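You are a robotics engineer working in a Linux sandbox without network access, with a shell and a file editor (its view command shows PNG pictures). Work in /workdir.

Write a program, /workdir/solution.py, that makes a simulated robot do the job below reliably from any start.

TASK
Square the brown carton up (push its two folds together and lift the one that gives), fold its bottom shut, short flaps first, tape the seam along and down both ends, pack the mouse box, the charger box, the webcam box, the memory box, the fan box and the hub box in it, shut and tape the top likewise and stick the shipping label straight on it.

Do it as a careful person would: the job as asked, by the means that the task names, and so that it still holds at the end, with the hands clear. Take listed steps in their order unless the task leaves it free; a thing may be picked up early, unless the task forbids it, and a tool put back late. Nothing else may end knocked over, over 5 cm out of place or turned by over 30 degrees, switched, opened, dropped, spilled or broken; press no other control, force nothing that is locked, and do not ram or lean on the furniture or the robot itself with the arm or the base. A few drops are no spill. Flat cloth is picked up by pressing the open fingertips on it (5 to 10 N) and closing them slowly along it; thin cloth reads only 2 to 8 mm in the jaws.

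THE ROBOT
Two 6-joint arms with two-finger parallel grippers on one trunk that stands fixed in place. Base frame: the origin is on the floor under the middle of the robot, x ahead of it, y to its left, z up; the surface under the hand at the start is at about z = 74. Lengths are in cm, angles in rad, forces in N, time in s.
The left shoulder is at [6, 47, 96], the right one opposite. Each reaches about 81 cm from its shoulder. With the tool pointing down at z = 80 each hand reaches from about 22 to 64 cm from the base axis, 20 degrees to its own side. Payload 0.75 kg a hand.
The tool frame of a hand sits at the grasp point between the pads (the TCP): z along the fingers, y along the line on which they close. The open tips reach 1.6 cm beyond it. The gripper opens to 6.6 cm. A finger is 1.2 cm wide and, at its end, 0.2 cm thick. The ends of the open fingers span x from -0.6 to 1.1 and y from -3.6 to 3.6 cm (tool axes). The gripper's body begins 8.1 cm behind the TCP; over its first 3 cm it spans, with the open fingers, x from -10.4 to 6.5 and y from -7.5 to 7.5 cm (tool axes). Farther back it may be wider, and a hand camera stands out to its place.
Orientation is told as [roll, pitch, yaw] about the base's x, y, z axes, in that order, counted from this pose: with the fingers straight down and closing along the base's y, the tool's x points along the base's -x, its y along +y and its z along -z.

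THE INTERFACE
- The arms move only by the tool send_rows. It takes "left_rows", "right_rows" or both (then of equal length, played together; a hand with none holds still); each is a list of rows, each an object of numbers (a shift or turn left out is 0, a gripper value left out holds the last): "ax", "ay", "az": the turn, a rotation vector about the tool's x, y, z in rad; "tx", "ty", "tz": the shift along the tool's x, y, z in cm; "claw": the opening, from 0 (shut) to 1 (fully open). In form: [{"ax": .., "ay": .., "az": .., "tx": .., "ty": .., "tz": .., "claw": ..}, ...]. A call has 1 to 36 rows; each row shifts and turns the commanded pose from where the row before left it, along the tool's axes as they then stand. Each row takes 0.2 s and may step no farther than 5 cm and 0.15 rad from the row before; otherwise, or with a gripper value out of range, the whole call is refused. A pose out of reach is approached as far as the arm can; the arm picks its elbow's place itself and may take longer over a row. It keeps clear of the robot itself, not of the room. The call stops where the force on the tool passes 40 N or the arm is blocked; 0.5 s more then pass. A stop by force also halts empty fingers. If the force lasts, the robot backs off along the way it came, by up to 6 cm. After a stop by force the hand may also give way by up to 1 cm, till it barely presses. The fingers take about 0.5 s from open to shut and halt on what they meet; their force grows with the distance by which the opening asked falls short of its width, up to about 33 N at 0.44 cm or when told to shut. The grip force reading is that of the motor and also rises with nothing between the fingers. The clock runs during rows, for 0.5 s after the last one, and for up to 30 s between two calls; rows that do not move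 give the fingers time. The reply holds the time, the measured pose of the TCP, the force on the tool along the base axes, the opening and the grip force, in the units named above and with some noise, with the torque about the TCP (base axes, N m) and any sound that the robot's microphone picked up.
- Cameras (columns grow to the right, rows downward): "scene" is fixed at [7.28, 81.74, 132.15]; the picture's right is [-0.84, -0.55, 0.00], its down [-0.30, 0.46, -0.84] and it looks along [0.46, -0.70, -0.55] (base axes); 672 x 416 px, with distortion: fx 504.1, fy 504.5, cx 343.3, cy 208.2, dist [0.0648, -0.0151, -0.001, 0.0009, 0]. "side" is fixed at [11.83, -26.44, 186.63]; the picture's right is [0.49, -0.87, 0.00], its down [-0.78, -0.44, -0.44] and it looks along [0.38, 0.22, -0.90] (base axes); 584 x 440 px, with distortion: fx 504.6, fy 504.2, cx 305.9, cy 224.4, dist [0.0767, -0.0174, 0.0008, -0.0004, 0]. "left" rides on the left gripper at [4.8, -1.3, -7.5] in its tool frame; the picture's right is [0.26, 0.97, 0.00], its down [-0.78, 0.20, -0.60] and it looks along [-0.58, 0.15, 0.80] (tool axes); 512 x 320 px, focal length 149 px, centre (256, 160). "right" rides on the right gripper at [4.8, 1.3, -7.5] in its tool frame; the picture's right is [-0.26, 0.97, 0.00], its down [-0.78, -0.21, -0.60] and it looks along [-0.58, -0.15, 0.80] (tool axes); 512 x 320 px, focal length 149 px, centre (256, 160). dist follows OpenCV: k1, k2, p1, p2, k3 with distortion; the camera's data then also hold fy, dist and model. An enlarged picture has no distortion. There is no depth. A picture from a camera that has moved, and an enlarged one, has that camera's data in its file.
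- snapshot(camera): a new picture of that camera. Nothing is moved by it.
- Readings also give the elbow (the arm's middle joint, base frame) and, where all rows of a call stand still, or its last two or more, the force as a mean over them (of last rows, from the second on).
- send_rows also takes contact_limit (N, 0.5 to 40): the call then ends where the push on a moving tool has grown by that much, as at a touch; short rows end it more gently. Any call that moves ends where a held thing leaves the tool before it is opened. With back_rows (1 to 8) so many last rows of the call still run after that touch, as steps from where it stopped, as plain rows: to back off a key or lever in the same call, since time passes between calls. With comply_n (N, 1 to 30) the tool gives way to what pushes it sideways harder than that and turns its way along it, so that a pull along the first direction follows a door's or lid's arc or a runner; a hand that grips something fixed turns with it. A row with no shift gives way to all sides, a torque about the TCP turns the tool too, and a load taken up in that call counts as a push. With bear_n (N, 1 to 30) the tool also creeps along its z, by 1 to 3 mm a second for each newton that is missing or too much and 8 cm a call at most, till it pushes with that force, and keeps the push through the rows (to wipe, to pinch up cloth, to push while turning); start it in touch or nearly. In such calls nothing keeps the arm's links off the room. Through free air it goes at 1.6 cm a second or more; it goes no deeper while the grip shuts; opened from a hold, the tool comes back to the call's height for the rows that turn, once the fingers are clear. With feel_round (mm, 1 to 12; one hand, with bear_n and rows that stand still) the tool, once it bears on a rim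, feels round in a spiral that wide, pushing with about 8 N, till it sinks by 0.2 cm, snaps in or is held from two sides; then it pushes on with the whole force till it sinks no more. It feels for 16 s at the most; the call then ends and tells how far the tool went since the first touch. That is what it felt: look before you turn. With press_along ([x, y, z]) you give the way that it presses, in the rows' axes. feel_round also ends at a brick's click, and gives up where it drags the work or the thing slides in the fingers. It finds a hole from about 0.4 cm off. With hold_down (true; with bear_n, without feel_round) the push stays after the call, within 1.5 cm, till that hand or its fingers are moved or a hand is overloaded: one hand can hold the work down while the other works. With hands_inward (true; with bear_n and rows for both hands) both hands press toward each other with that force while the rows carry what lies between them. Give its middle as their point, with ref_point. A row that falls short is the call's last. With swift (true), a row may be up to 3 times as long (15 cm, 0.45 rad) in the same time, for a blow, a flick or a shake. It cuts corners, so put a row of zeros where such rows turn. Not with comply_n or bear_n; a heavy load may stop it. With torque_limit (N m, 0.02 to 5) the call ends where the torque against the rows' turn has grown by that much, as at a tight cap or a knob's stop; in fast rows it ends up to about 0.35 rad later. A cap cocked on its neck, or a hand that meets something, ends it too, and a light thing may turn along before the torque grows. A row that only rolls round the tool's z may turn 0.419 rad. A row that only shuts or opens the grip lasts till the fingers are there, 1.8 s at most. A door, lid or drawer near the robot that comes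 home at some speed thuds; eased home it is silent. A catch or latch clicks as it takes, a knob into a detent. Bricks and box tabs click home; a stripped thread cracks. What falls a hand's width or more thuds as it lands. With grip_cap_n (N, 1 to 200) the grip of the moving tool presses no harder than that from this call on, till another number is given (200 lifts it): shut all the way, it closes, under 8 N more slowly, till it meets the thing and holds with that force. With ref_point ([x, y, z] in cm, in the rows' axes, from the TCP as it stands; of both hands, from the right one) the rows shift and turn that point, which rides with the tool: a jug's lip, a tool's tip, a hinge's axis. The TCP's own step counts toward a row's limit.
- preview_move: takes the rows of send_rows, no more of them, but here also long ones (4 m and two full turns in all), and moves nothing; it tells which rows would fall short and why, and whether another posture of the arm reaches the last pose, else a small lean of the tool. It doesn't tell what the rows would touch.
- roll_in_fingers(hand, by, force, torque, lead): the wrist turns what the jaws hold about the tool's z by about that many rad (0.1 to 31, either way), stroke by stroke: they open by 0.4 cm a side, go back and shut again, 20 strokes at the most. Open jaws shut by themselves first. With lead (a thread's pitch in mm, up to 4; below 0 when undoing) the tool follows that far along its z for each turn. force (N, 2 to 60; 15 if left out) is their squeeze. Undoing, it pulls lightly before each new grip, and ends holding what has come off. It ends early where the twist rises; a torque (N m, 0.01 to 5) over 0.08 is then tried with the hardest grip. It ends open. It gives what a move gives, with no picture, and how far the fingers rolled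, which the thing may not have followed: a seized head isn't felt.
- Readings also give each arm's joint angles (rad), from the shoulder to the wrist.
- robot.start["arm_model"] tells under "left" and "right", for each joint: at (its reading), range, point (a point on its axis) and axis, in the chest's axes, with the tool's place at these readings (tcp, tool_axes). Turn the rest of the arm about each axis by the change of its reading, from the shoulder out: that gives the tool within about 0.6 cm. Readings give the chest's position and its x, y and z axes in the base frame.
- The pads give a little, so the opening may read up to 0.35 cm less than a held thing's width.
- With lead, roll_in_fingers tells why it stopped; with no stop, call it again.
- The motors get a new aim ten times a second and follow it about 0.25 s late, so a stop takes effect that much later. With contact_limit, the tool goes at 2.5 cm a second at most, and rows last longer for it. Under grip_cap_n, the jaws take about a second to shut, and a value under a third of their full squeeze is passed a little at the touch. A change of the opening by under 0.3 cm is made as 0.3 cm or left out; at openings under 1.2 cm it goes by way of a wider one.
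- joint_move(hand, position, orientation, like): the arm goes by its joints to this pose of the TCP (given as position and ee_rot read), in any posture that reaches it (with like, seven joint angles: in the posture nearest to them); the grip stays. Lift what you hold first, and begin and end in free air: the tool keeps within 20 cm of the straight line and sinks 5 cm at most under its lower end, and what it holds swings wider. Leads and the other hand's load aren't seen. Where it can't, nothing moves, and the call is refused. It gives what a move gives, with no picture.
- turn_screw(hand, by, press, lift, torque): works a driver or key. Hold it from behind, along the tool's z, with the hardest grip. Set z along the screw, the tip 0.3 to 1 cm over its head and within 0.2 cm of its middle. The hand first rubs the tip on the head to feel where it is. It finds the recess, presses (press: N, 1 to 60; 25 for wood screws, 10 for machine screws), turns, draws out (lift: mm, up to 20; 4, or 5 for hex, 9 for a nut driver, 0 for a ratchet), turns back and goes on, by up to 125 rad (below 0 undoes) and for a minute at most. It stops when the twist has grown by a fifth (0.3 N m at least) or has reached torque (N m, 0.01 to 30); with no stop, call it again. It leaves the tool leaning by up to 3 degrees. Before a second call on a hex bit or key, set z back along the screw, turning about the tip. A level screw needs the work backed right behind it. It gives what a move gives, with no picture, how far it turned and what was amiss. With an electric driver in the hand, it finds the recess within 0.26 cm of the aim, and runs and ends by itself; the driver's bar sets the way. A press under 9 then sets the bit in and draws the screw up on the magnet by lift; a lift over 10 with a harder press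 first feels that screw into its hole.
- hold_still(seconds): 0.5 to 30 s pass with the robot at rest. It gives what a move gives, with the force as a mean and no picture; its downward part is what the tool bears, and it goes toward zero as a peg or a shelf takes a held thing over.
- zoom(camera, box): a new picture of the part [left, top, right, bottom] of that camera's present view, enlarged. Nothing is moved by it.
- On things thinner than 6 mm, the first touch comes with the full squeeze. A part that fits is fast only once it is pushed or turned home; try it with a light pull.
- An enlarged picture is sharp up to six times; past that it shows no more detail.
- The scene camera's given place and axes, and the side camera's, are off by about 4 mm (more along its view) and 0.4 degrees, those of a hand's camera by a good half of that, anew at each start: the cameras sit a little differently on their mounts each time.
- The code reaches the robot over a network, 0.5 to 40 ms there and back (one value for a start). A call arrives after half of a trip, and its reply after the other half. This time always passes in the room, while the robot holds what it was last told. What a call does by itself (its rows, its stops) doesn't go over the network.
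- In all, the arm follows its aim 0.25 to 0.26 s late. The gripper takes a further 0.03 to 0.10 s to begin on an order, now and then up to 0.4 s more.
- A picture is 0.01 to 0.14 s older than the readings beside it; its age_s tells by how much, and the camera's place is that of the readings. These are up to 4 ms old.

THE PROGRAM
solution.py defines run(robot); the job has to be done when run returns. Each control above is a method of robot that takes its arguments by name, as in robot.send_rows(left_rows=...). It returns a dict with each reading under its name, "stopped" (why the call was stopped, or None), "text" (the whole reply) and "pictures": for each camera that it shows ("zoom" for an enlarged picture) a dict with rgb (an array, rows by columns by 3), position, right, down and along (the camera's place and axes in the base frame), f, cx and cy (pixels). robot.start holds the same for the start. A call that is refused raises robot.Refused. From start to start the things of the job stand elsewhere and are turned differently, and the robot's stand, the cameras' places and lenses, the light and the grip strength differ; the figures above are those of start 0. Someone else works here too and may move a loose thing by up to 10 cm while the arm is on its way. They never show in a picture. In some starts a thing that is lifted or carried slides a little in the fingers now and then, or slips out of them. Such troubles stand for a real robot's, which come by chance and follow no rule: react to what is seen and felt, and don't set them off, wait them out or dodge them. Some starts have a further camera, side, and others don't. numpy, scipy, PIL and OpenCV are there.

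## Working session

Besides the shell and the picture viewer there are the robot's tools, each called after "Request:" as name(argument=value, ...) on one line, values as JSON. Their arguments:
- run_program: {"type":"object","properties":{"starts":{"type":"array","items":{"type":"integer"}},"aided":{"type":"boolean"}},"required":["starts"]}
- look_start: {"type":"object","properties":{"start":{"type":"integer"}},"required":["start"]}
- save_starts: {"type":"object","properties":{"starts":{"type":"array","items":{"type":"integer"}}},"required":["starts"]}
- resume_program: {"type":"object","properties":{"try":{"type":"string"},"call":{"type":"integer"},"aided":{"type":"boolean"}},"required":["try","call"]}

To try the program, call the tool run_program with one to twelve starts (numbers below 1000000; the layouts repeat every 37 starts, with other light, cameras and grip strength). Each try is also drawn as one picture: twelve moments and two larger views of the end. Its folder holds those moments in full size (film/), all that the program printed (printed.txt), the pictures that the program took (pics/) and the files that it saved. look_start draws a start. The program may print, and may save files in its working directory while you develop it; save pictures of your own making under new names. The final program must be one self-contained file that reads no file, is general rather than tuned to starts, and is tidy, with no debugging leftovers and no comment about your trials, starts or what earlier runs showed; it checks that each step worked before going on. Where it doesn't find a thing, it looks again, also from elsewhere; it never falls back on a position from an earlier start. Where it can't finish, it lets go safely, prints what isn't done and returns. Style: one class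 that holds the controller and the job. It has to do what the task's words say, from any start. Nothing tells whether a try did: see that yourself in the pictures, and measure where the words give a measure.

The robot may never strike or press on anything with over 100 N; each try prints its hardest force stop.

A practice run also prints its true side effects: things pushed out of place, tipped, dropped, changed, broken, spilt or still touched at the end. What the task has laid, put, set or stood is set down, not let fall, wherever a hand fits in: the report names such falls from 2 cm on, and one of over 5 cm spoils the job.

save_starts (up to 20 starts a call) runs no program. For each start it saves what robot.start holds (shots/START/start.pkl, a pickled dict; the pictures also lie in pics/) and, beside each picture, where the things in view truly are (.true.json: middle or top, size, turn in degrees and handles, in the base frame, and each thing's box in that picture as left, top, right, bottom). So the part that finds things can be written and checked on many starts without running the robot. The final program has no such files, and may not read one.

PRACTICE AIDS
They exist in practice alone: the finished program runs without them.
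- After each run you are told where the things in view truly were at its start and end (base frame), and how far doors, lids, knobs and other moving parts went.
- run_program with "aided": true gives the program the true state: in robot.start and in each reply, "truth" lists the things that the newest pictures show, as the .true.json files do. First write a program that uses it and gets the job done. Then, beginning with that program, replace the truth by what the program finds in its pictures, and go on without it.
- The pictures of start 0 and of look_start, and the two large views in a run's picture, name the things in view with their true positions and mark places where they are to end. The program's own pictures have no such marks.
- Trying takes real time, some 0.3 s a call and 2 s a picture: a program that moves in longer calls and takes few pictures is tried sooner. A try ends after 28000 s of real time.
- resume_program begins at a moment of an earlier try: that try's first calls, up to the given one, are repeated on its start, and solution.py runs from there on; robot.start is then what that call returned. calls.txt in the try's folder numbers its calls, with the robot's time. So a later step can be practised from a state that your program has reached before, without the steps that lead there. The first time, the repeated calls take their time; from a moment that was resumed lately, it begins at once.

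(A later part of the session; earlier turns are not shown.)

View /workdir/v/m2.png

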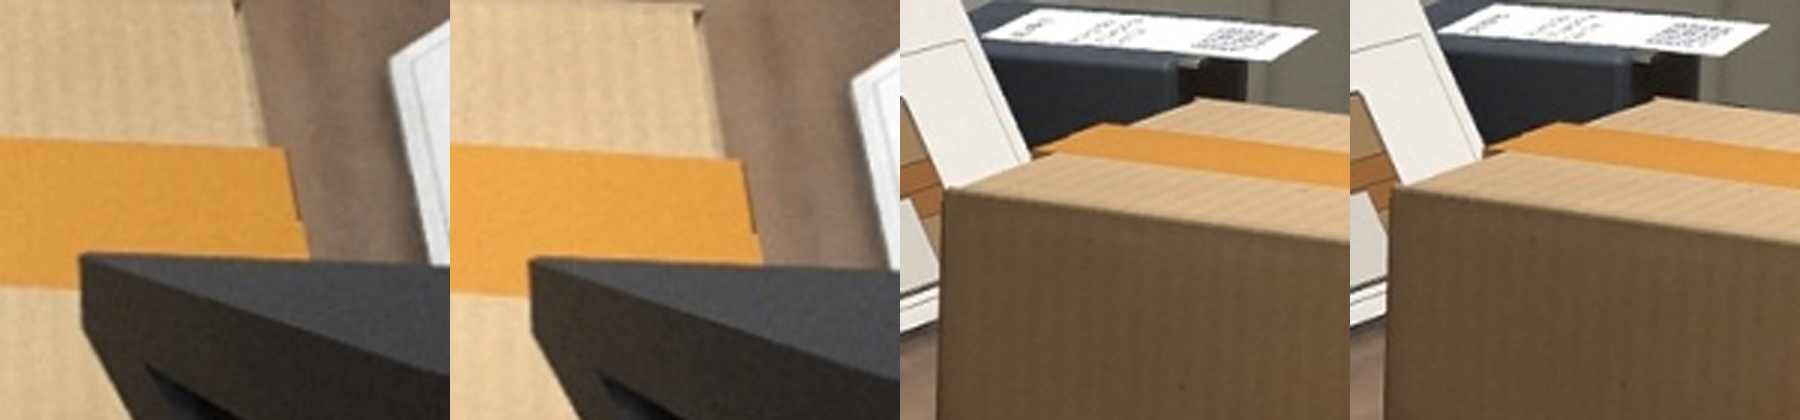

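```bash
cd /workdir && ls && wc -l p/* && cat build
```

```text
__pycache__
an1.py
an1b.py
an2.py
an3.py
an4.py
an5.py
build
cal.py
cal2.py
cal3.py
camerr.py
des2.py
design.py
dev.py
dry.py
dry2.py
dryall
gg.py
grasp.py
job.py
kin.py
lay.py
lays.py
lg
lib0.py
ln
log.txt
m.py
mkx.py
mont.py
off.py
ortho.py
p
pics
px
reach.py
runs
s_flap.py
s_tape.py
s_turn.py
shots
sl
sm
solution.py
st
start0
sub.py
t1.py
t2.py
t_cal.py
t_col.py
t_sur.py
t_tab.py
tail.py
tl
tm
tr.py
tr2.py
v
x
   249 p/a_geo.py
    77 p/b_things.py
   344 p/c_see.py
   156 p/d_poses.py
   293 p/e_arms.py
   171 p/f_look.py
   799 p/g_job.py
  2089 total
#!/usr/bin/env python3
"""./build [final] [run=069_start4 from=3] [to=5] [keep=1] [stop=N] [pre=code]"""
import sys,glob,pickle,re
src=''.join(open(f).read().rstrip('\n')+'\n\n\n' for f in sorted(glob.glob('/workdir/p/[a-z]_*.py')))
src=re.sub(r'\n\n\n(    # -----)',r'\n\n\1',src).rstrip('\n')+'\n'
O={}
for a in sys.argv[1:]:
    k,_,v=a.partition('='); O[k]=int(v) if v.isdigit() else v
if 'final' not in O:
    if 'run' in O:
        O['state']='/workdir/runs/%s/s%d.pkl'%(O['run'],O['from']); print('resume',O['run'],'call',pickle.load(open(O['state'],'rb'))[1])
    if 'tries' in O: src=re.sub(r'RETRIES = \d+','RETRIES = %d'%O['tries'],src)
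    src+=open('/workdir/tail.py').read()+'OPT = %r\n'%O
compile(src,'solution.py','exec'); open('/workdir/solution.py','w').write(src)
```

```bash
cd /workdir && cat p/f_look*
```

```text
    # ------------------------------------------------------------ looking

    def picture(self, camera, box):
        joints = self.joints(camera) if camera in HANDS else None
        hidden = np.vstack([PLATFORM] + [grown(self.arm_solids(hand), .3) for hand in HANDS])
        view = view_of(camera, self.robot.zoom(camera=camera, box=box)['pictures']['zoom'], joints, hidden)
        view.pose = camera_pose(view, self.error[camera])
        view.wood = wood_in(view, grown(self.solids(), 1), self.wood[camera])
        return view

    def look(self, point, radius, hands=(), fixed=True):
        """Enlarged pictures of what is round the point, from these hands and from the fixed cameras."""
        views = []
        for camera, picture in self.cameras.items():
            if camera in hands or fixed and camera not in HANDS:
                eye, axes = compose(self.at(camera), self.mount[camera]) if camera in HANDS else self.mount[camera]
                local, size = (point - eye) @ axes, vec(*picture['rgb'].shape[1::-1])
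                scale = picture['f'] / max(local[2], 1)
                middle, half = local[:2] * scale + (picture['cx'], picture['cy']), radius * scale * vec(1.3, 1)
                low, high = np.clip([middle - half, middle + half], 0, size)
                if local[2] > 1 and (high - low).min() > 12:
                    views.append(self.picture(camera, np.r_[low, high].astype(int).tolist()))
        return views

    def look_around(self):
        """Pictures of the whole table, from the fixed cameras and from many postures of the free hands."""
        free = [hand for hand in HANDS if not self.arm[hand].held]
        self.park(*free)
        views = [view for point in ((48, 38, 76), (62, 3, 82), (48, -36, 76)) for view in self.look(vec(*point), 24)]
        for hand in free:
            for joints in CALIBRATION_POSTURES * MIRROR[hand]:
                if gap_between(hand_points(self.tool(hand, joints), FULL_OPENING), self.solids()) > 4:
                    self.travel(hand, joints)
                    self.wait(.5)
                    views.append(self.picture(hand, [76, 0, 436, 225]))
            self.park(hand)
        return views

    def peer(self, hand, eyes, point, radius):
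        """Pictures of the point from the first of these places that the hand's camera can reach, if there is one."""
        obstacles = self.obstacles(hand)
        for eye, roll in itertools.product(eyes, np.radians((0, 30, -30, 60, -60, 90, -90, 120, -120, 150, -150, 180))):
            axes = axes_from(point - eye, np.cross(point - eye, UP)) @ turn(UP * roll) @ turn(-.35 * AHEAD)
            pose = compose((eye, axes), inverse(self.mount[hand]))
            joints = backward(hand, pose, self.error[hand], margin=.1)
            if joints is not None and gap_between(hand_points(pose, FULL_OPENING), obstacles) > 2:
                self.travel(hand, joints, FULL_OPENING)
                return self.look(point, radius, [hand], fixed=False)
        return []

    def spot(self, name, item, views, half=None, loose=(), slack=0.):
        """The thing as the views show it, near its place or in a field round that; None if they do not."""
        axes = np.abs(item.pose[1].T)
        freedom = np.r_[axes @ ON_TABLE[:3], axes @ ON_TABLE[3:], [.1 * (i in loose) for i in range(len(item.angles))]]
        match = best_match(item, views, self.solids(name), freedom, half)
        return match if match and match.rating + slack > (.8 if name == 'carton' else .97) else None

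    def find(self, name, hands=(), loose=()):
        """Looks where a thing is expected, then round about, then from many places."""
        item = self.things[name]
        ends = corners(solids_of(item)).reshape(-1, 3)
        middle, radius = ends.mean(0), norm(np.ptp(ends, axis=0)) * .45 + 3
        match = (self.spot(name, item, self.look(middle, radius, hands), None, loose)
                 or self.spot(name, item, self.look(middle, radius + 12, hands), (13, 13), loose)
                 or self.spot(name, item, self.look_around(), (35, 60), loose))
        if not match:
            raise RuntimeError(f'the {name} is not to be seen')
        self.things[name] = thing(match.kind, match.pose[0], 0, match.angles, match.pose[1])
        for hand, arm in self.arm.items():
            if arm.held == name:
                self.hold(hand, name, arm.load)
        return self.things[name]

    def find_fallen(self, name, hand):
        """Looks for a thing that has slipped out of the hand: on the table, or on or in the carton."""
        place, axes = self.things[name].pose
        rest = TABLE + (BOXES[name][2] / 2 if name in BOXES else REST_HEIGHT[name])
        guesses = [thing(name, at_height(place, rest + height), heading(axes[:, 0])) for height in (0, .9, 3.2, 4.5)]
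        self.things[name], carton = guesses[0], solids_of(self.things['carton'])
        views = self.look(guesses[0].pose[0], 20, [hand], fixed=False)
        self.park(hand)
        views += self.look(guesses[0].pose[0], 20)

        def supported(place):
            return (place[2] < rest + .5) == (gap_between(at_height(place, TABLE + .4)[None], carton) > .5)

        matches = [self.spot(name, guess, views, (14, 14)) for guess in guesses]
        matches = [match for match in matches if match and supported(match.pose[0])]
        if matches:
            place, axes = max(matches, key=lambda match: match.rating).pose
            self.things[name] = thing(name, place, axes=axes)

    def hover(self, name, runs, opening=None):
        """Brings the hands to the first of their poses at a thing, and makes sure that it is there."""
        for _ in range(4):
            before = self.things[name].pose
            for hand, poses in runs.items():
                self.approach(hand, poses, before, opening)
            after = self.find(name, list(runs)).pose
            if apart(before, after) < 2:
                return after
        raise RuntimeError(f'the {name} does not stay in place')

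    def close_in(self, hand, name, grasp, opening, height):
        """Brings the open fingers close above their place on a thing, and makes sure that it is still there."""
        for _ in range(3):
            frame = self.hover(name, {hand: [shifted(grasp, (height + 4) * UP), grasp]}, opening)
            self.move({hand: [shifted(grasp, height * UP)]}, 10, frame)
            self.settle(hand)
            if apart(frame, self.find(name, [hand]).pose) < .6:
                return frame
        raise RuntimeError(f'the {name} does not stay in place')

    def gauge(self, hand, freedom):
        """Looks how the held thing sits in the fingers."""
        arm = self.arm[hand]
        item = self.things[arm.held]
        radius = norm(np.ptp(corners(solids_of(item)).reshape(-1, 3), axis=0)) / 2 + 3
        match = fit(item, self.look(item.pose[0], radius, [hand]), self.solids(arm.held), freedom, (2., 1., .5))
        if match.quality > .5:
            item.pose = match.pose
            self.hold(hand, arm.held, arm.load)

    def learn_table(self, views, solids):
        """Learns the colour that the wood has in each camera, and where it gives way to the white table on the left."""
        for camera in self.cameras:
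            colours = [table_colours(view, solids) for view in views if view.camera == camera]
            self.wood[camera] = np.median(np.vstack([255 * WOOD] + colours), 0)
        for view in views:
            view.wood = wood_in(view, solids, self.wood[view.camera])
        images = [balanced(view)[1] for view in views]
        for strip in grid(vec(50, 58, TABLE), 18, 16, 1):
            self.wood_end = strip[0, 1]
            saturation = np.concatenate([sample(image, project(view, strip)[None])[0][in_sight(view, strip, solids)]
                                         for view, image in zip(views, images)])
            if np.sum(saturation < .16) > .7 * len(saturation):
                break

    def survey(self):
        """Calibrates arms and cameras against each other, and finds the things."""
        for hand in HANDS:
            self.sync(hand)
        self.things = {}
        views = self.look_around()
        rays = matched_rays(views)
        if adjust(views, self.error, rays, (.08, .04, .02, .01, .005, .003)) < 100:
            raise RuntimeError('the cameras share too little to be calibrated')

        def locate(name, guess, half):
            match = self.spot(name, guess, views, half, slack=.2)
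            if not match:
                raise RuntimeError(f'the {name} is not to be seen')
            self.things[name] = match

        flat = thing('lying', (40, 8, TABLE), -SQUARE, (np.radians(88), 0, 0, 0, 0))
        self.learn_table(views, grown(solids_of(flat), 4))
        locate('carton', flat, (22, 25))
        self.learn_table(views, grown(self.solids(), 1))
        locate('gun', thing('gun', (44, -32, TABLE + REST_HEIGHT['gun'])), (20, 28))
        locate('feeder', thing('feeder', (52, -46, TABLE + REST_HEIGHT['feeder'])), (26, 24))
        for name in 'mouse', 'webcam', 'memory', 'fan', 'charger', 'hub':
            guess = thing(name, (52, self.wood_end / 2 - 14, TABLE + BOXES[name][2] / 2))
            locate(name, guess, (24, self.wood_end / 2 + 10))
        for _ in range(2):
            adjust(views, self.error, rays, (.003, .002), list(self.things.values()))
            for name, item in self.things.items():
                self.things[name] = fit(item, views, self.solids(name), np.r_[ON_TABLE, 0 * item.angles], (.6, .4))
        self.things = {name: thing(item.kind, item.pose[0], 0, item.angles, item.pose[1])
                       for name, item in self.things.items()}
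        self.lay_out_work()
```

```bash
cd /workdir && cat p/g_job.py | sed -n 1,420p
```

```text
    # ------------------------------------------------------------ the boxes

    def lay_out_work(self):
        """Chooses the places where the carton is opened, stood up, taped and packed, clear of the tape gun.

        If the gun lies too far left for the arm to hold it out over the carton, it is to move over a little.
        """
        gun, feeder = self.things['gun'], solids_of(self.things['feeder'])
        solids = solids_of(gun)
        edge = corners(solids)[..., 1].max()
        shift = np.clip(edge + 16, 0, min(3.8, gap_between(lattice(solids, 1), feeder) - 1)) if edge > -14.5 else 0
        self.gun_home, edge = shifted(gun.pose, -shift * ACROSS), edge - shift
        self.stand_place, self.tape_place = vec(38.3, max(0, edge + 16), 0), vec(37.6, max(-6, edge + 10), 0)
        self.packing_place = vec(37.5, np.clip(edge + 24, 6, 9.5), 0)
        for y in max(9, edge + 31) + np.arange(10):
            self.flat_place = vec(44.3, y, TABLE), turn(UP * np.radians(-100))
            hand = hand_points(compose(self.flat_place, at_fold(-1, 28.5, .1, .55)), FULL_OPENING)
            if gap_between(hand + shift * ACROSS, solids) > 1:
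                break

    def work_room(self):
        """The room that the carton and the left hand need."""
        y = self.flat_place[0][1]
        return np.array([block((0, -90, 70), (110, max(27, y + 16), 99)), block((0, 0, 77), (110, y + 19, 99)),
                         block((28, 0, 78), (44, 47, 99))])

    def room_for(self, hand, pose, opening, others, spare=.8):
        """How much room the hand has at a box, up to 1 cm; below zero if it cannot get there with reach to spare."""
        farther = shifted(pose, spare * unit(pose[0] - SHOULDER[hand]))
        if self.posture(hand, [shifted(farther, 7 * UP), farther, pose]) is None:
            return -1
        points = hand_points(pose, opening)
        return min(1, gap_between(points, np.vstack([PLATFORM, others])),
                   points[-len(BODY_POINTS):, 2].min() - TABLE - .5)

    def best_grasp(self, hand, name):
        """The cost, the pose in the box's axes and the opening of the best way to take a box."""
        item, size, others, best = self.things[name], BOXES[name], self.solids(name), (9, None, None)
        for lean, flip in itertools.product(LEANS, range(4)):
            if awkwardness(lean) >= best[0]:
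                break
            for shift in {0, -np.sign(lean[0]) * (size[flip % 2] / 2 - 1.6)}:
                way = gripping(size, flip, .5, shift, *lean)
                room = self.room_for(hand, compose(item.pose, way[0]), way[1], others) if way else -1
                cost = awkwardness(lean) + .02 * abs(shift) + 2 * (1 - room)
                if room > .1 and cost < best[0]:
                    best = cost, *way
        return best

    def packing_grasp(self, name, things):
        """The box's pose, turned so that it can be taken for packing, and how it is taken; None if it cannot."""
        plan, size, names = PACKING[name], BOXES[name], list(PACKING)
        grasp, opening = gripping(size, 2, plan.lift, plan.shift)
        others = np.vstack([solids_of(things[other]) for other in names[names.index(name) + 1:] + ['carton']])
        poses = [compose(things[name].pose, (0 * UP, turn(UP * SQUARE * flip)))
                 for flip in range(0, 4, 1 if size[0] == size[1] else 2)]
        rooms = [self.room_for(LEFT, compose(pose, grasp), opening, others) for pose in poses]
        return (poses[np.argmax(rooms)], grasp, opening) if max(rooms) > .4 else None

    def in_the_way(self, name):
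        points = lattice(solids_of(self.things[name]), 2)
        return gap_between(points, self.work_room()) < 0 or not self.packing_grasp(name, self.things)

    def free_places(self, name):
        """Poses on the table where the box is out of the way and can be taken for packing."""
        size, found = BOXES[name], []
        others = np.vstack([self.solids(name), grown(self.work_room(), -.7)])
        places = grid(vec(46, 48, TABLE + size[2] / 2), 13.5, 18, 1.5).reshape(-1, 3)
        off_wood = np.clip(places[:, 1] + 6 - self.wood_end, 0, 6) * (3 if name == 'charger' else .3)
        for yaw in np.radians(np.arange(0, 180, 30)):
            points = lattice(solids_of(thing(name, 0 * UP, yaw)), 2.5)
            gaps = distances((places[:, None] + points).reshape(-1, 3), others).min(0).reshape(len(places), -1).min(1)
            costs = np.abs(gaps - 2.8) - .04 * np.minimum(places[:, 1], 54) + off_wood
            found += [(cost, place, yaw) for cost, gap, place in zip(costs, gaps, places) if gap > 1.5]
        settled = [other for other in BOXES if other != name and other in self.things and not self.in_the_way(other)]
        for _, place, yaw in sorted(found, key=lambda entry: entry[0]):
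            things = {**self.things, name: thing(name, place, yaw)}
            if all(self.packing_grasp(other, things) for other in [name] + settled):
                yield from ((place, turn(UP * angle)) for angle in (yaw, yaw + np.pi))

    def handover_places(self, name):
        """Poses on top of the flat carton where the left hand can take over a box from the right one."""
        carton = self.things['carton'].pose
        places = [compose(carton, (vec(u, v, 1.15 + BOXES[name][2] / 2), np.eye(3)))[0] for u in range(0, 17, 2)
                  for v in (-4, 0, 4)]
        for place in sorted(places, key=lambda place: norm(place[:2] - (40, 4))):
            yield from ((place, turn(UP * yaw)) for yaw in np.radians(np.arange(0, 360, 30)))

    def take_box(self, hand, name, grasp, opening):
        frame = self.close_in(hand, name, grasp, opening, 3)
        if self.room_for(hand, compose(frame, grasp), opening, self.solids(name), 0) < -.1:
            raise RuntimeError(f'there is no room for the fingers at the {name} box')
        self.move({hand: [grasp]}, 6, frame)
        if norm(self.lag(hand)) > 1.2:
            raise RuntimeError(f'the fingers do not get round the {name} box')
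        self.grip(hand, 0)
        place, axes = compose(inverse(self.at(hand)), frame)
        across = np.abs(axes[1, :2]).argmax()
        if abs(self.width(hand) + .1 - BOXES[name][across]) > .45:
            raise RuntimeError(f'the {name} box is not in the fingers')
        aligned = turn(np.cross(axes[:, across], ACROSS * np.sign(axes[1, across]))) @ axes
        self.things[name].pose = compose(self.at(hand), (place * (1, 0, 1), aligned))
        self.hold(hand, name, 1.)
        self.move({hand: [shifted(self.aim(hand), 7 * UP)]}, 12)

    def set_box_down(self, hand):
        """Sets the held box down out of the way, or within the reach of the left hand."""
        name = self.arm[hand].held
        opening, others = min(FULL_OPENING, self.width(hand) + 1.5), self.solids(name)
        for place in self.free_places(name) if hand == LEFT else self.handover_places(name):
            pose = self.holding(hand, place)
            if self.room_for(hand, pose, opening, others) > .3:
                break
        else:
            raise RuntimeError(f'there is no free place for the {name} box')
        self.approach(hand, [shifted(pose, 7 * UP), pose])
        self.move({hand: [shifted(pose, 2 * UP)]}, 10)
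        self.settle(hand, within=.3)
        self.move({hand: [pose]}, 4)
        self.release(hand, opening)
        self.things[name].pose = place
        self.move({hand: [shifted(pose, 7 * UP)]}, 12)
        self.find(name, [hand])

    def move_box(self, names):
        """Moves the one of these boxes that is easiest to take."""
        for hand in HANDS:
            name, (_, grasp, opening) = min(((name, self.best_grasp(hand, name)) for name in names),
                                            key=lambda entry: entry[1][0])
            if grasp:
                self.park(*(other for other in HANDS if other != hand))
                self.take_box(hand, name, grasp, opening)
                return self.set_box_down(hand)
        raise RuntimeError(f'neither hand can take the {names[0]} box')

    def make_room(self):
        for _ in range(2 * len(BOXES)):
            names = [name for name in BOXES if self.in_the_way(name)]
            if not names:
                return self.slide_gun_home()
            self.move_box(names)
        raise RuntimeError('the boxes are still in the way')

    def in_carton(self, name):
        place = compose(inverse(self.things['carton'].pose), self.things[name].pose)[0]
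        return (np.abs(place) < (HALF_LENGTH, HALF_WIDTH, SHORT_HINGE - 1)).all()

    def pack(self, name):
        """Sets a box down in the carton. One that has fallen in is set down anew if the fingers can get at it."""
        plan = PACKING[name]
        self.park(RIGHT)
        if not self.packing_grasp(name, self.things):
            if self.in_carton(name) and not self.best_grasp(LEFT, name)[1]:
                del self.things[name]
                return
            self.move_box([name])
        self.things[name].pose, grasp, opening = self.packing_grasp(name, self.things)
        self.take_box(LEFT, name, grasp, opening)
        carton, planned = self.things['carton'].pose, compose(packed(name), grasp)
        height = CARRYING_HEIGHT - carton[0][2]
        over = lifted(shifted(planned, plan.aside * ACROSS), height)
        entry = vec(over[0][0] / 2, 19, height), over[1]
        self.approach(LEFT, [entry, over, planned], carton)
        carton = self.find('carton', [LEFT]).pose
        self.move({LEFT: [over]}, 15, carton)
        self.gauge(LEFT, vec(.7, .05, .7, .02, .15, .02))
        slid = self.arm[LEFT].grasp[0] - inverse(grasp)[0]
        if norm(slid) > 1.2 or norm(turn_of(self.arm[LEFT].grasp[1] @ grasp[1])) > .2:
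            raise RuntimeError(f'the {name} box has slid in the fingers')
        goal = shifted(planned, -planned[1] @ slid)
        above = shifted(goal, (5.6 if plan.aside else 4) * UP)
        self.move({LEFT: [shifted(above, plan.aside * ACROSS)]}, 10, carton)
        self.settle(LEFT, within=.15)
        self.move({LEFT: [above, goal]}, 4, carton)
        if self.lag(LEFT)[2] > 1.2:
            raise RuntimeError(f'the {name} box does not go down into the carton')
        self.release(LEFT, self.width(LEFT) + .9)
        lying = plan.place + (FLOOR + BOXES[name][2] / 2) * UP, turn(UP * heading(plan.way))
        self.things[name].pose = compose(carton, lying)
        if name == 'webcam':
            self.nudge_to_wall(goal, carton)
        self.move({LEFT: [lifted(goal, height)]}, 10, carton)
        self.check_packed(name)
        del self.things[name]
        self.move({LEFT: [entry]}, 15, carton)

    def nudge_to_wall(self, let_go, carton):
        """Pushes the box that was just let go up to the left wall, which leaves room for a long one beside it."""
        along = (let_go[0] + TIP * let_go[1][:, 2])[0]
        over, beside, pushed = ((vec(along, across, FLOOR + height) - TIP * let_go[1][:, 2], let_go[1])
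                                for across, height in ((.6, 7), (.6, 3.4), (3.1, 3.4)))
        self.move({LEFT: [shifted(let_go, 4 * UP), over]}, 10, carton)
        self.grip(LEFT, 0)
        self.settle(LEFT)
        self.move({LEFT: [beside, pushed, shifted(pushed, -ACROSS), over]}, 4, carton)

    def check_packed(self, name):
        item = self.things[name]
        views = self.look(item.pose[0], 9, [LEFT])
        if max(search(item, [view], [evidence(view, item, self.solids(name))], 2, [0])[1] for view in views) < .2:
            raise RuntimeError(f'the {name} box does not lie at its place in the carton')

    # ------------------------------------------------------------ squaring the carton up

    def touch(self, hand, frames):
        """A pose of the fingertips on the flat carton that they can keep while it slides through these poses."""
        middle, along = (0, range(-8, 3, 2)) if hand == LEFT else (22, range(20, 25, 2))
        for u, v in sorted(itertools.product(along, range(-10, 11, 2)), key=lambda at: np.hypot(at[0] - middle, at[1])):
            for lean in 0, .1:
                pose = fingertips(vec(u, v, 1.1), mix(-UP, SIDE[hand] * AHEAD, lean), -ACROSS)
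                run = [compose(frame, shifted(pose, rise * UP)) for frame in frames for rise in (5, 0)]
                if min(place[0] for place, _ in run) > min(31, frames[0][0][0]) and self.posture(hand, run) is not None:
                    return pose
        return None

    def drag_carton(self):
        """Slides the flat carton, under the fingertips, to where both hands have room at its folds."""
        for _ in range(5):
            start, end = self.things['carton'].pose, self.flat_place
            askew = norm(turn_of(start[1] @ end[1].T)) > .08
            if norm(start[0] - end[0]) < 1.5 and not askew:
                return
            between = start[0] + (end[0] - start[0]) * ACROSS, start[1]
            ways = [(HANDS, [between, end]), (HANDS, [(start[0], end[1])]),
                    ([LEFT], [between, (end[0] - 5 * AHEAD, start[1])])]
            for hands, frames in ways if askew else [([LEFT], [between, (end[0], start[1])])]:
                touches = {hand: self.touch(hand, [start] + frames) for hand in hands}
                if all(touches.values()):
                    break
            else:
                raise RuntimeError('the flat carton is out of reach')

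            def at(rise, *frames):
                return {hand: [compose(frame, shifted(pose, rise * UP)) for frame in frames]
                        for hand, pose in touches.items()}

            start = self.hover('carton', {hand: [shifted(pose, 5 * UP), pose] for hand, pose in touches.items()}, 3)
            self.move(at(1.5, start), 10)
            self.move(at(-.7, start), 3)
            self.move(at(-.7, *frames), 4)
            self.move(at(5, frames[-1]), 4)
            self.things['carton'].pose = frames[-1]
            self.find('carton', hands)
        raise RuntimeError('the flat carton does not come along')

    def break_open(self):
        """Pushes the two folds together and lifts the right one."""
        self.drag_carton()
        runs = {LEFT: [at_fold(1, -12.5, 7, .35), at_fold(1, -11, .2, .35)],
                RIGHT: [at_fold(-1, 28.5, 7, .55), at_fold(-1, 28.5, .1, .55), under_wall(75)]}
        frame = self.hover('carton', runs, FULL_OPENING)
        self.move({LEFT: [at_fold(1, -12.5, 1, .35)], RIGHT: [at_fold(-1, 28.5, 1, .55)]}, 8, frame)
        self.settle(*HANDS)
        self.move({LEFT: [at_fold(1, -12.3, .3, .35), at_fold(1, -11.2, .35, .35)],
                   RIGHT: [at_fold(-1, 28.1, .4, .55), at_fold(-1, 26.1, .45, .55)]}, 2, frame)
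        lift = [at_fold(-1, 25.2, 1.8, .55), at_fold(-1, 24.4, 3.6, .6), under_wall(18, 15.5, 2.2)]
        self.move({RIGHT: lift}, 2, frame)
        rise = (25, 15, 1.9), (35, 14.5, 1.3), (45, 14, .9), (55, 14, .6), (65, 14, .6), (78, 14, .6)
        self.move({LEFT: [at_fold(1, -11, 1 + angle / 78, max(.35, np.radians(angle - 38))) for angle, _, _ in rise],
                   RIGHT: [under_wall(*step) for step in rise]}, 4, frame)
        frame = shifted(frame, min(0, self.stand_place[1] + 11 - frame[0][1]) * ACROSS)
        self.move({LEFT: [at_fold(1, -11, 2, .7)], RIGHT: [under_wall(*rise[-1])]}, 4, frame)
        self.wait(3)
        self.move({RIGHT: [under_wall(angle, 14) for angle in (60, 45, 30, 21)]}, 5, frame)
        self.move({LEFT: [at_fold(1, -14, 5, .6), at_fold(1, -16, 14, .5)]}, 10, frame)
        self.things['carton'].pose, self.things['carton'].angles[0] = frame, np.radians(58)
        if self.find('carton', HANDS, [0]).angles[0] > np.radians(78):
            raise RuntimeError('neither fold gives')

    def bend_past_square(self, push):
        """Pins the lying carton down, and holds its wall at this angle till the creases have set."""
        frame = self.hover('carton', {LEFT: [pinning(8, 3), pinning(0)]}, 0)
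        self.move({LEFT: [pinning(4, 2), pinning(2)]}, 8, frame)
        self.settle(LEFT, within=.3)
        self.move({LEFT: [pinning(-.2)]}, 3, frame)
        angles = np.linspace(80 - np.degrees(self.things['carton'].angles[0]), push, 16)
        sweep = [under_wall(angles[0], 18)] + [under_wall(angle) for angle in angles]
        self.approach(RIGHT, sweep, frame, FULL_OPENING)
        self.move({RIGHT: sweep}, 8, frame)
        self.wait(10)
        self.move({RIGHT: [under_wall(angle) for angle in np.linspace(push, 60, 10)]}, 8, frame)
        self.move({LEFT: [pinning(2), pinning(6, 3), pinning(20, 3)],
                   RIGHT: [under_wall(55, radius) for radius in (14, 17, 22)]}, 8, frame)
        self.things['carton'].angles[0] = 0

    def square_up(self):
        if self.things['carton'].angles[0] > np.radians(78):
            self.break_open()
        push = 142.
        for _ in range(5):
            self.bend_past_square(push)
            carton = self.find('carton', [RIGHT], [0])
            if carton.angles[0] < np.radians(2.5):
                place, axes = compose(carton.pose, lying_middle(carton.angles[0]))
                self.things['carton'] = thing('tube', place, 0, carton.angles, axes)
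                return
            push += min(np.degrees(carton.angles[0]), 6)
        raise RuntimeError('the carton does not stay square')

    # ------------------------------------------------------------ folding

    def pinch(self, hand):
        """Takes the tube by the flap of its left wall."""
        side = SIDE[hand]
        frame = self.hover('carton', {hand: [pinching(side, 5.5), pinching(side)]}, 5)
        self.move({hand: [pinching(side, 3)]}, 10, frame)
        self.settle(hand)
        self.move({hand: [pinching(side)]}, 6, frame)
        self.grip(hand, 0)
        if not .1 < self.width(hand) < .6:
            raise RuntimeError('the flap is not in the fingers')
        self.hold(hand, 'carton')

    def let_go_of_flap(self, hand):
        self.release(hand, 4.6)
        self.move({hand: [compose(self.aim(hand), (-6 * UP, np.eye(3)))]}, 10)

    def carry_tube(self, hand, poses):
        self.move({hand: [compose(pose, pinching(SIDE[hand])) for pose in poses[:-1]]}, 8)
        self.move({hand: [compose(poses[-1], pinching(SIDE[hand]))]}, 4)

    def stand_up(self):
        self.park(LEFT)
        self.pinch(RIGHT)
        place, axes = self.things['carton'].pose
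        standing = self.stand_place + (TABLE + REST_HEIGHT['tube'] + .1) * UP, turn(-UP * SQUARE)
        halfway = at_height((place + standing[0]) / 2, 92), axes @ turn(-.5 * AHEAD)
        self.carry_tube(RIGHT, [(place + 4 * UP, axes), halfway, shifted(standing, 4 * UP), standing])
        self.let_go_of_flap(RIGHT)
        self.things['carton'].pose = shifted(standing, -.1 * UP)
        self.find('carton', [RIGHT], [0])

    def fold_short_flap(self, hand):
        """Bends a short flap of the tube in, so far that it stays shut, while the other hand holds the tube."""
        side, index = SIDE[hand], 2 if hand == LEFT else 1
        out = -side * AHEAD
        start = shifted(at_short_corner(side, 0, 6.8, 6.55), 1.5 * out)
        for push in 161, 165, 168:
            sweep = [at_short_corner(side, *step) for step in ((50, 6.3), (70, 5.5), (90,), (115,), (135,), (push,))]
            frame = self.things['carton'].pose
            self.approach(hand, [shifted(start, 6 * UP + 1.5 * out), start] + sweep, frame, 0)
            self.move({hand: [start]}, 12, frame)
            self.settle(hand)
            self.move({hand: [at_short_corner(side, angle, 6.8, 6.55) for angle in (0, 25)]}, 3, frame)
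            self.move({hand: sweep}, 8, frame)
            self.wait(16)
            self.move({hand: [at_short_corner(side, *step) for step in ((120,), (90,), (40,), (15, 12))]}, 10, frame)
            self.things['carton'].angles[index] = np.radians(87)
            if self.find('carton', [hand], [0, index]).angles[index] > np.radians(82):
                return
        raise RuntimeError('a short flap does not stay down')

    def fold_bottom_short_flaps(self):
        self.pinch(RIGHT)
        self.fold_short_flap(LEFT)
        self.let_go_of_flap(RIGHT)
        self.park(RIGHT)
        self.pinch(LEFT)
        self.fold_short_flap(RIGHT)
        self.park(RIGHT)
        place = self.things['carton'].pose[0]
        poses = [(place + 1.5 * UP, turn(UP * np.radians(yaw))) for yaw in (-90, -60, -30, 0)]
        end = at_height(self.tape_place, TABLE + REST_HEIGHT['tube']), poses[-1][1]
        self.carry_tube(LEFT, poses + [shifted(end, 1.5 * UP), end])
        self.let_go_of_flap(LEFT)
        self.things['carton'].pose = end
        self.find('carton', [LEFT], [0])

    def close_long_flaps(self):
        """Folds the long flaps down from both sides; the left hand stays across the seam."""
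        if self.taped_shut:
            frame = self.hover('carton', {LEFT: [behind_long_flap(1, 90, 9.2, down) for down in (-7, 2.3)]}, 0)
            return self.move({LEFT: [behind_long_flap(1, 90, 9.2, 2.3)]}, 4, frame)
        runs = {}
        for hand, side in SIDE.items():
            if self.things['carton'].angles[3:].max() < -.5:
                runs[hand] = [shifted(at_long_edge(side, -90), 3 * side * ACROSS + rise * UP) for rise in (9, 0)]
                runs[hand] += [at_long_edge(side, angle) for angle in range(-90, 1, 15)]
            else:
                runs[hand] = [shifted(folding_long_flap(side, 0), vec(0, out * side, rise))
                              for out, rise in ((4, 8), (1.5, .5))]
            runs[hand] += [folding_long_flap(side, angle) for angle in (5, 15, 30, 45, 60, 75, 90)]
        frame = self.hover('carton', runs, 0)
        self.move({hand: run[1:2] for hand, run in runs.items()}, 10, frame)
        self.settle(*HANDS)
        self.move({hand: run[2:] for hand, run in runs.items()}, 4.5, frame)
        self.move({LEFT: [behind_long_flap(1, 90, radius, -.3) for radius in (7.2, 9.2)]}, 3, frame)
        self.move({LEFT: [behind_long_flap(1, 90, 9.2, 2.3)], RIGHT: [behind_long_flap(-1, 90, 4.5, -1)]}, 3, frame)
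        self.move({RIGHT: [behind_long_flap(-1, 90, -7.5, -8)]}, 15, frame)
        self.things['carton'].angles[1:] = SQUARE
        self.check_seam()

    def check_seam(self):
        """Makes sure that the right hand sees the dark line where the long flaps meet."""
        place, axes = self.find('carton', [RIGHT], [0]).pose
        points = place + grid(LID * UP, 9.5, 4, .1)[:, ::10] @ axes.T
        for view in self.look(place + LID * UP, 16, [RIGHT], fixed=False):
            seen = in_sight(view, points.reshape(-1, 3)).reshape(points.shape[:2]).all(0)
            shades = sample(view.shades.mean(2), project(view, points))
            darkness = cv2.morphologyEx(shades, cv2.MORPH_BLACKHAT, np.ones((15, 1), 'u1')).max(0)
            if seen.any() and np.median(darkness[seen]) < .1:
                raise RuntimeError('the long flaps do not shut')

    def clamp_and_turn(self, start, end, height):
        """Takes the carton between the fingertips of both hands and tips it a quarter turn toward the robot."""
        def both(*steps):
            return {hand: [clamping(side, *step) for step in steps] for hand, side in SIDE.items()}

        self.move(both((start, SQUARE, 2.5), (start, SQUARE, 1)))
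        self.settle(*HANDS)
        self.move(both((start, SQUARE, -.6)), 3)
        self.move(both((at_height(start, height), SQUARE, -.6), (at_height(end, height), 0, -.6)), 8)
        self.move(both((end, 0, -.6)), 5)
        self.move(both((end, 0, 2)), 4)

    def turn_over(self):
        grip, crate = vec(2, 0, .7), at_height(self.packing_place, TABLE + REST_HEIGHT['crate'])
        steps = (grip + 10 * UP, SQUARE, 5), (grip, SQUARE, 0), (grip, 0, 0)
        runs = {hand: [clamping(side, *step) for step in steps] for hand, side in SIDE.items()}
        frame = self.hover('carton', runs, 5.3)
```

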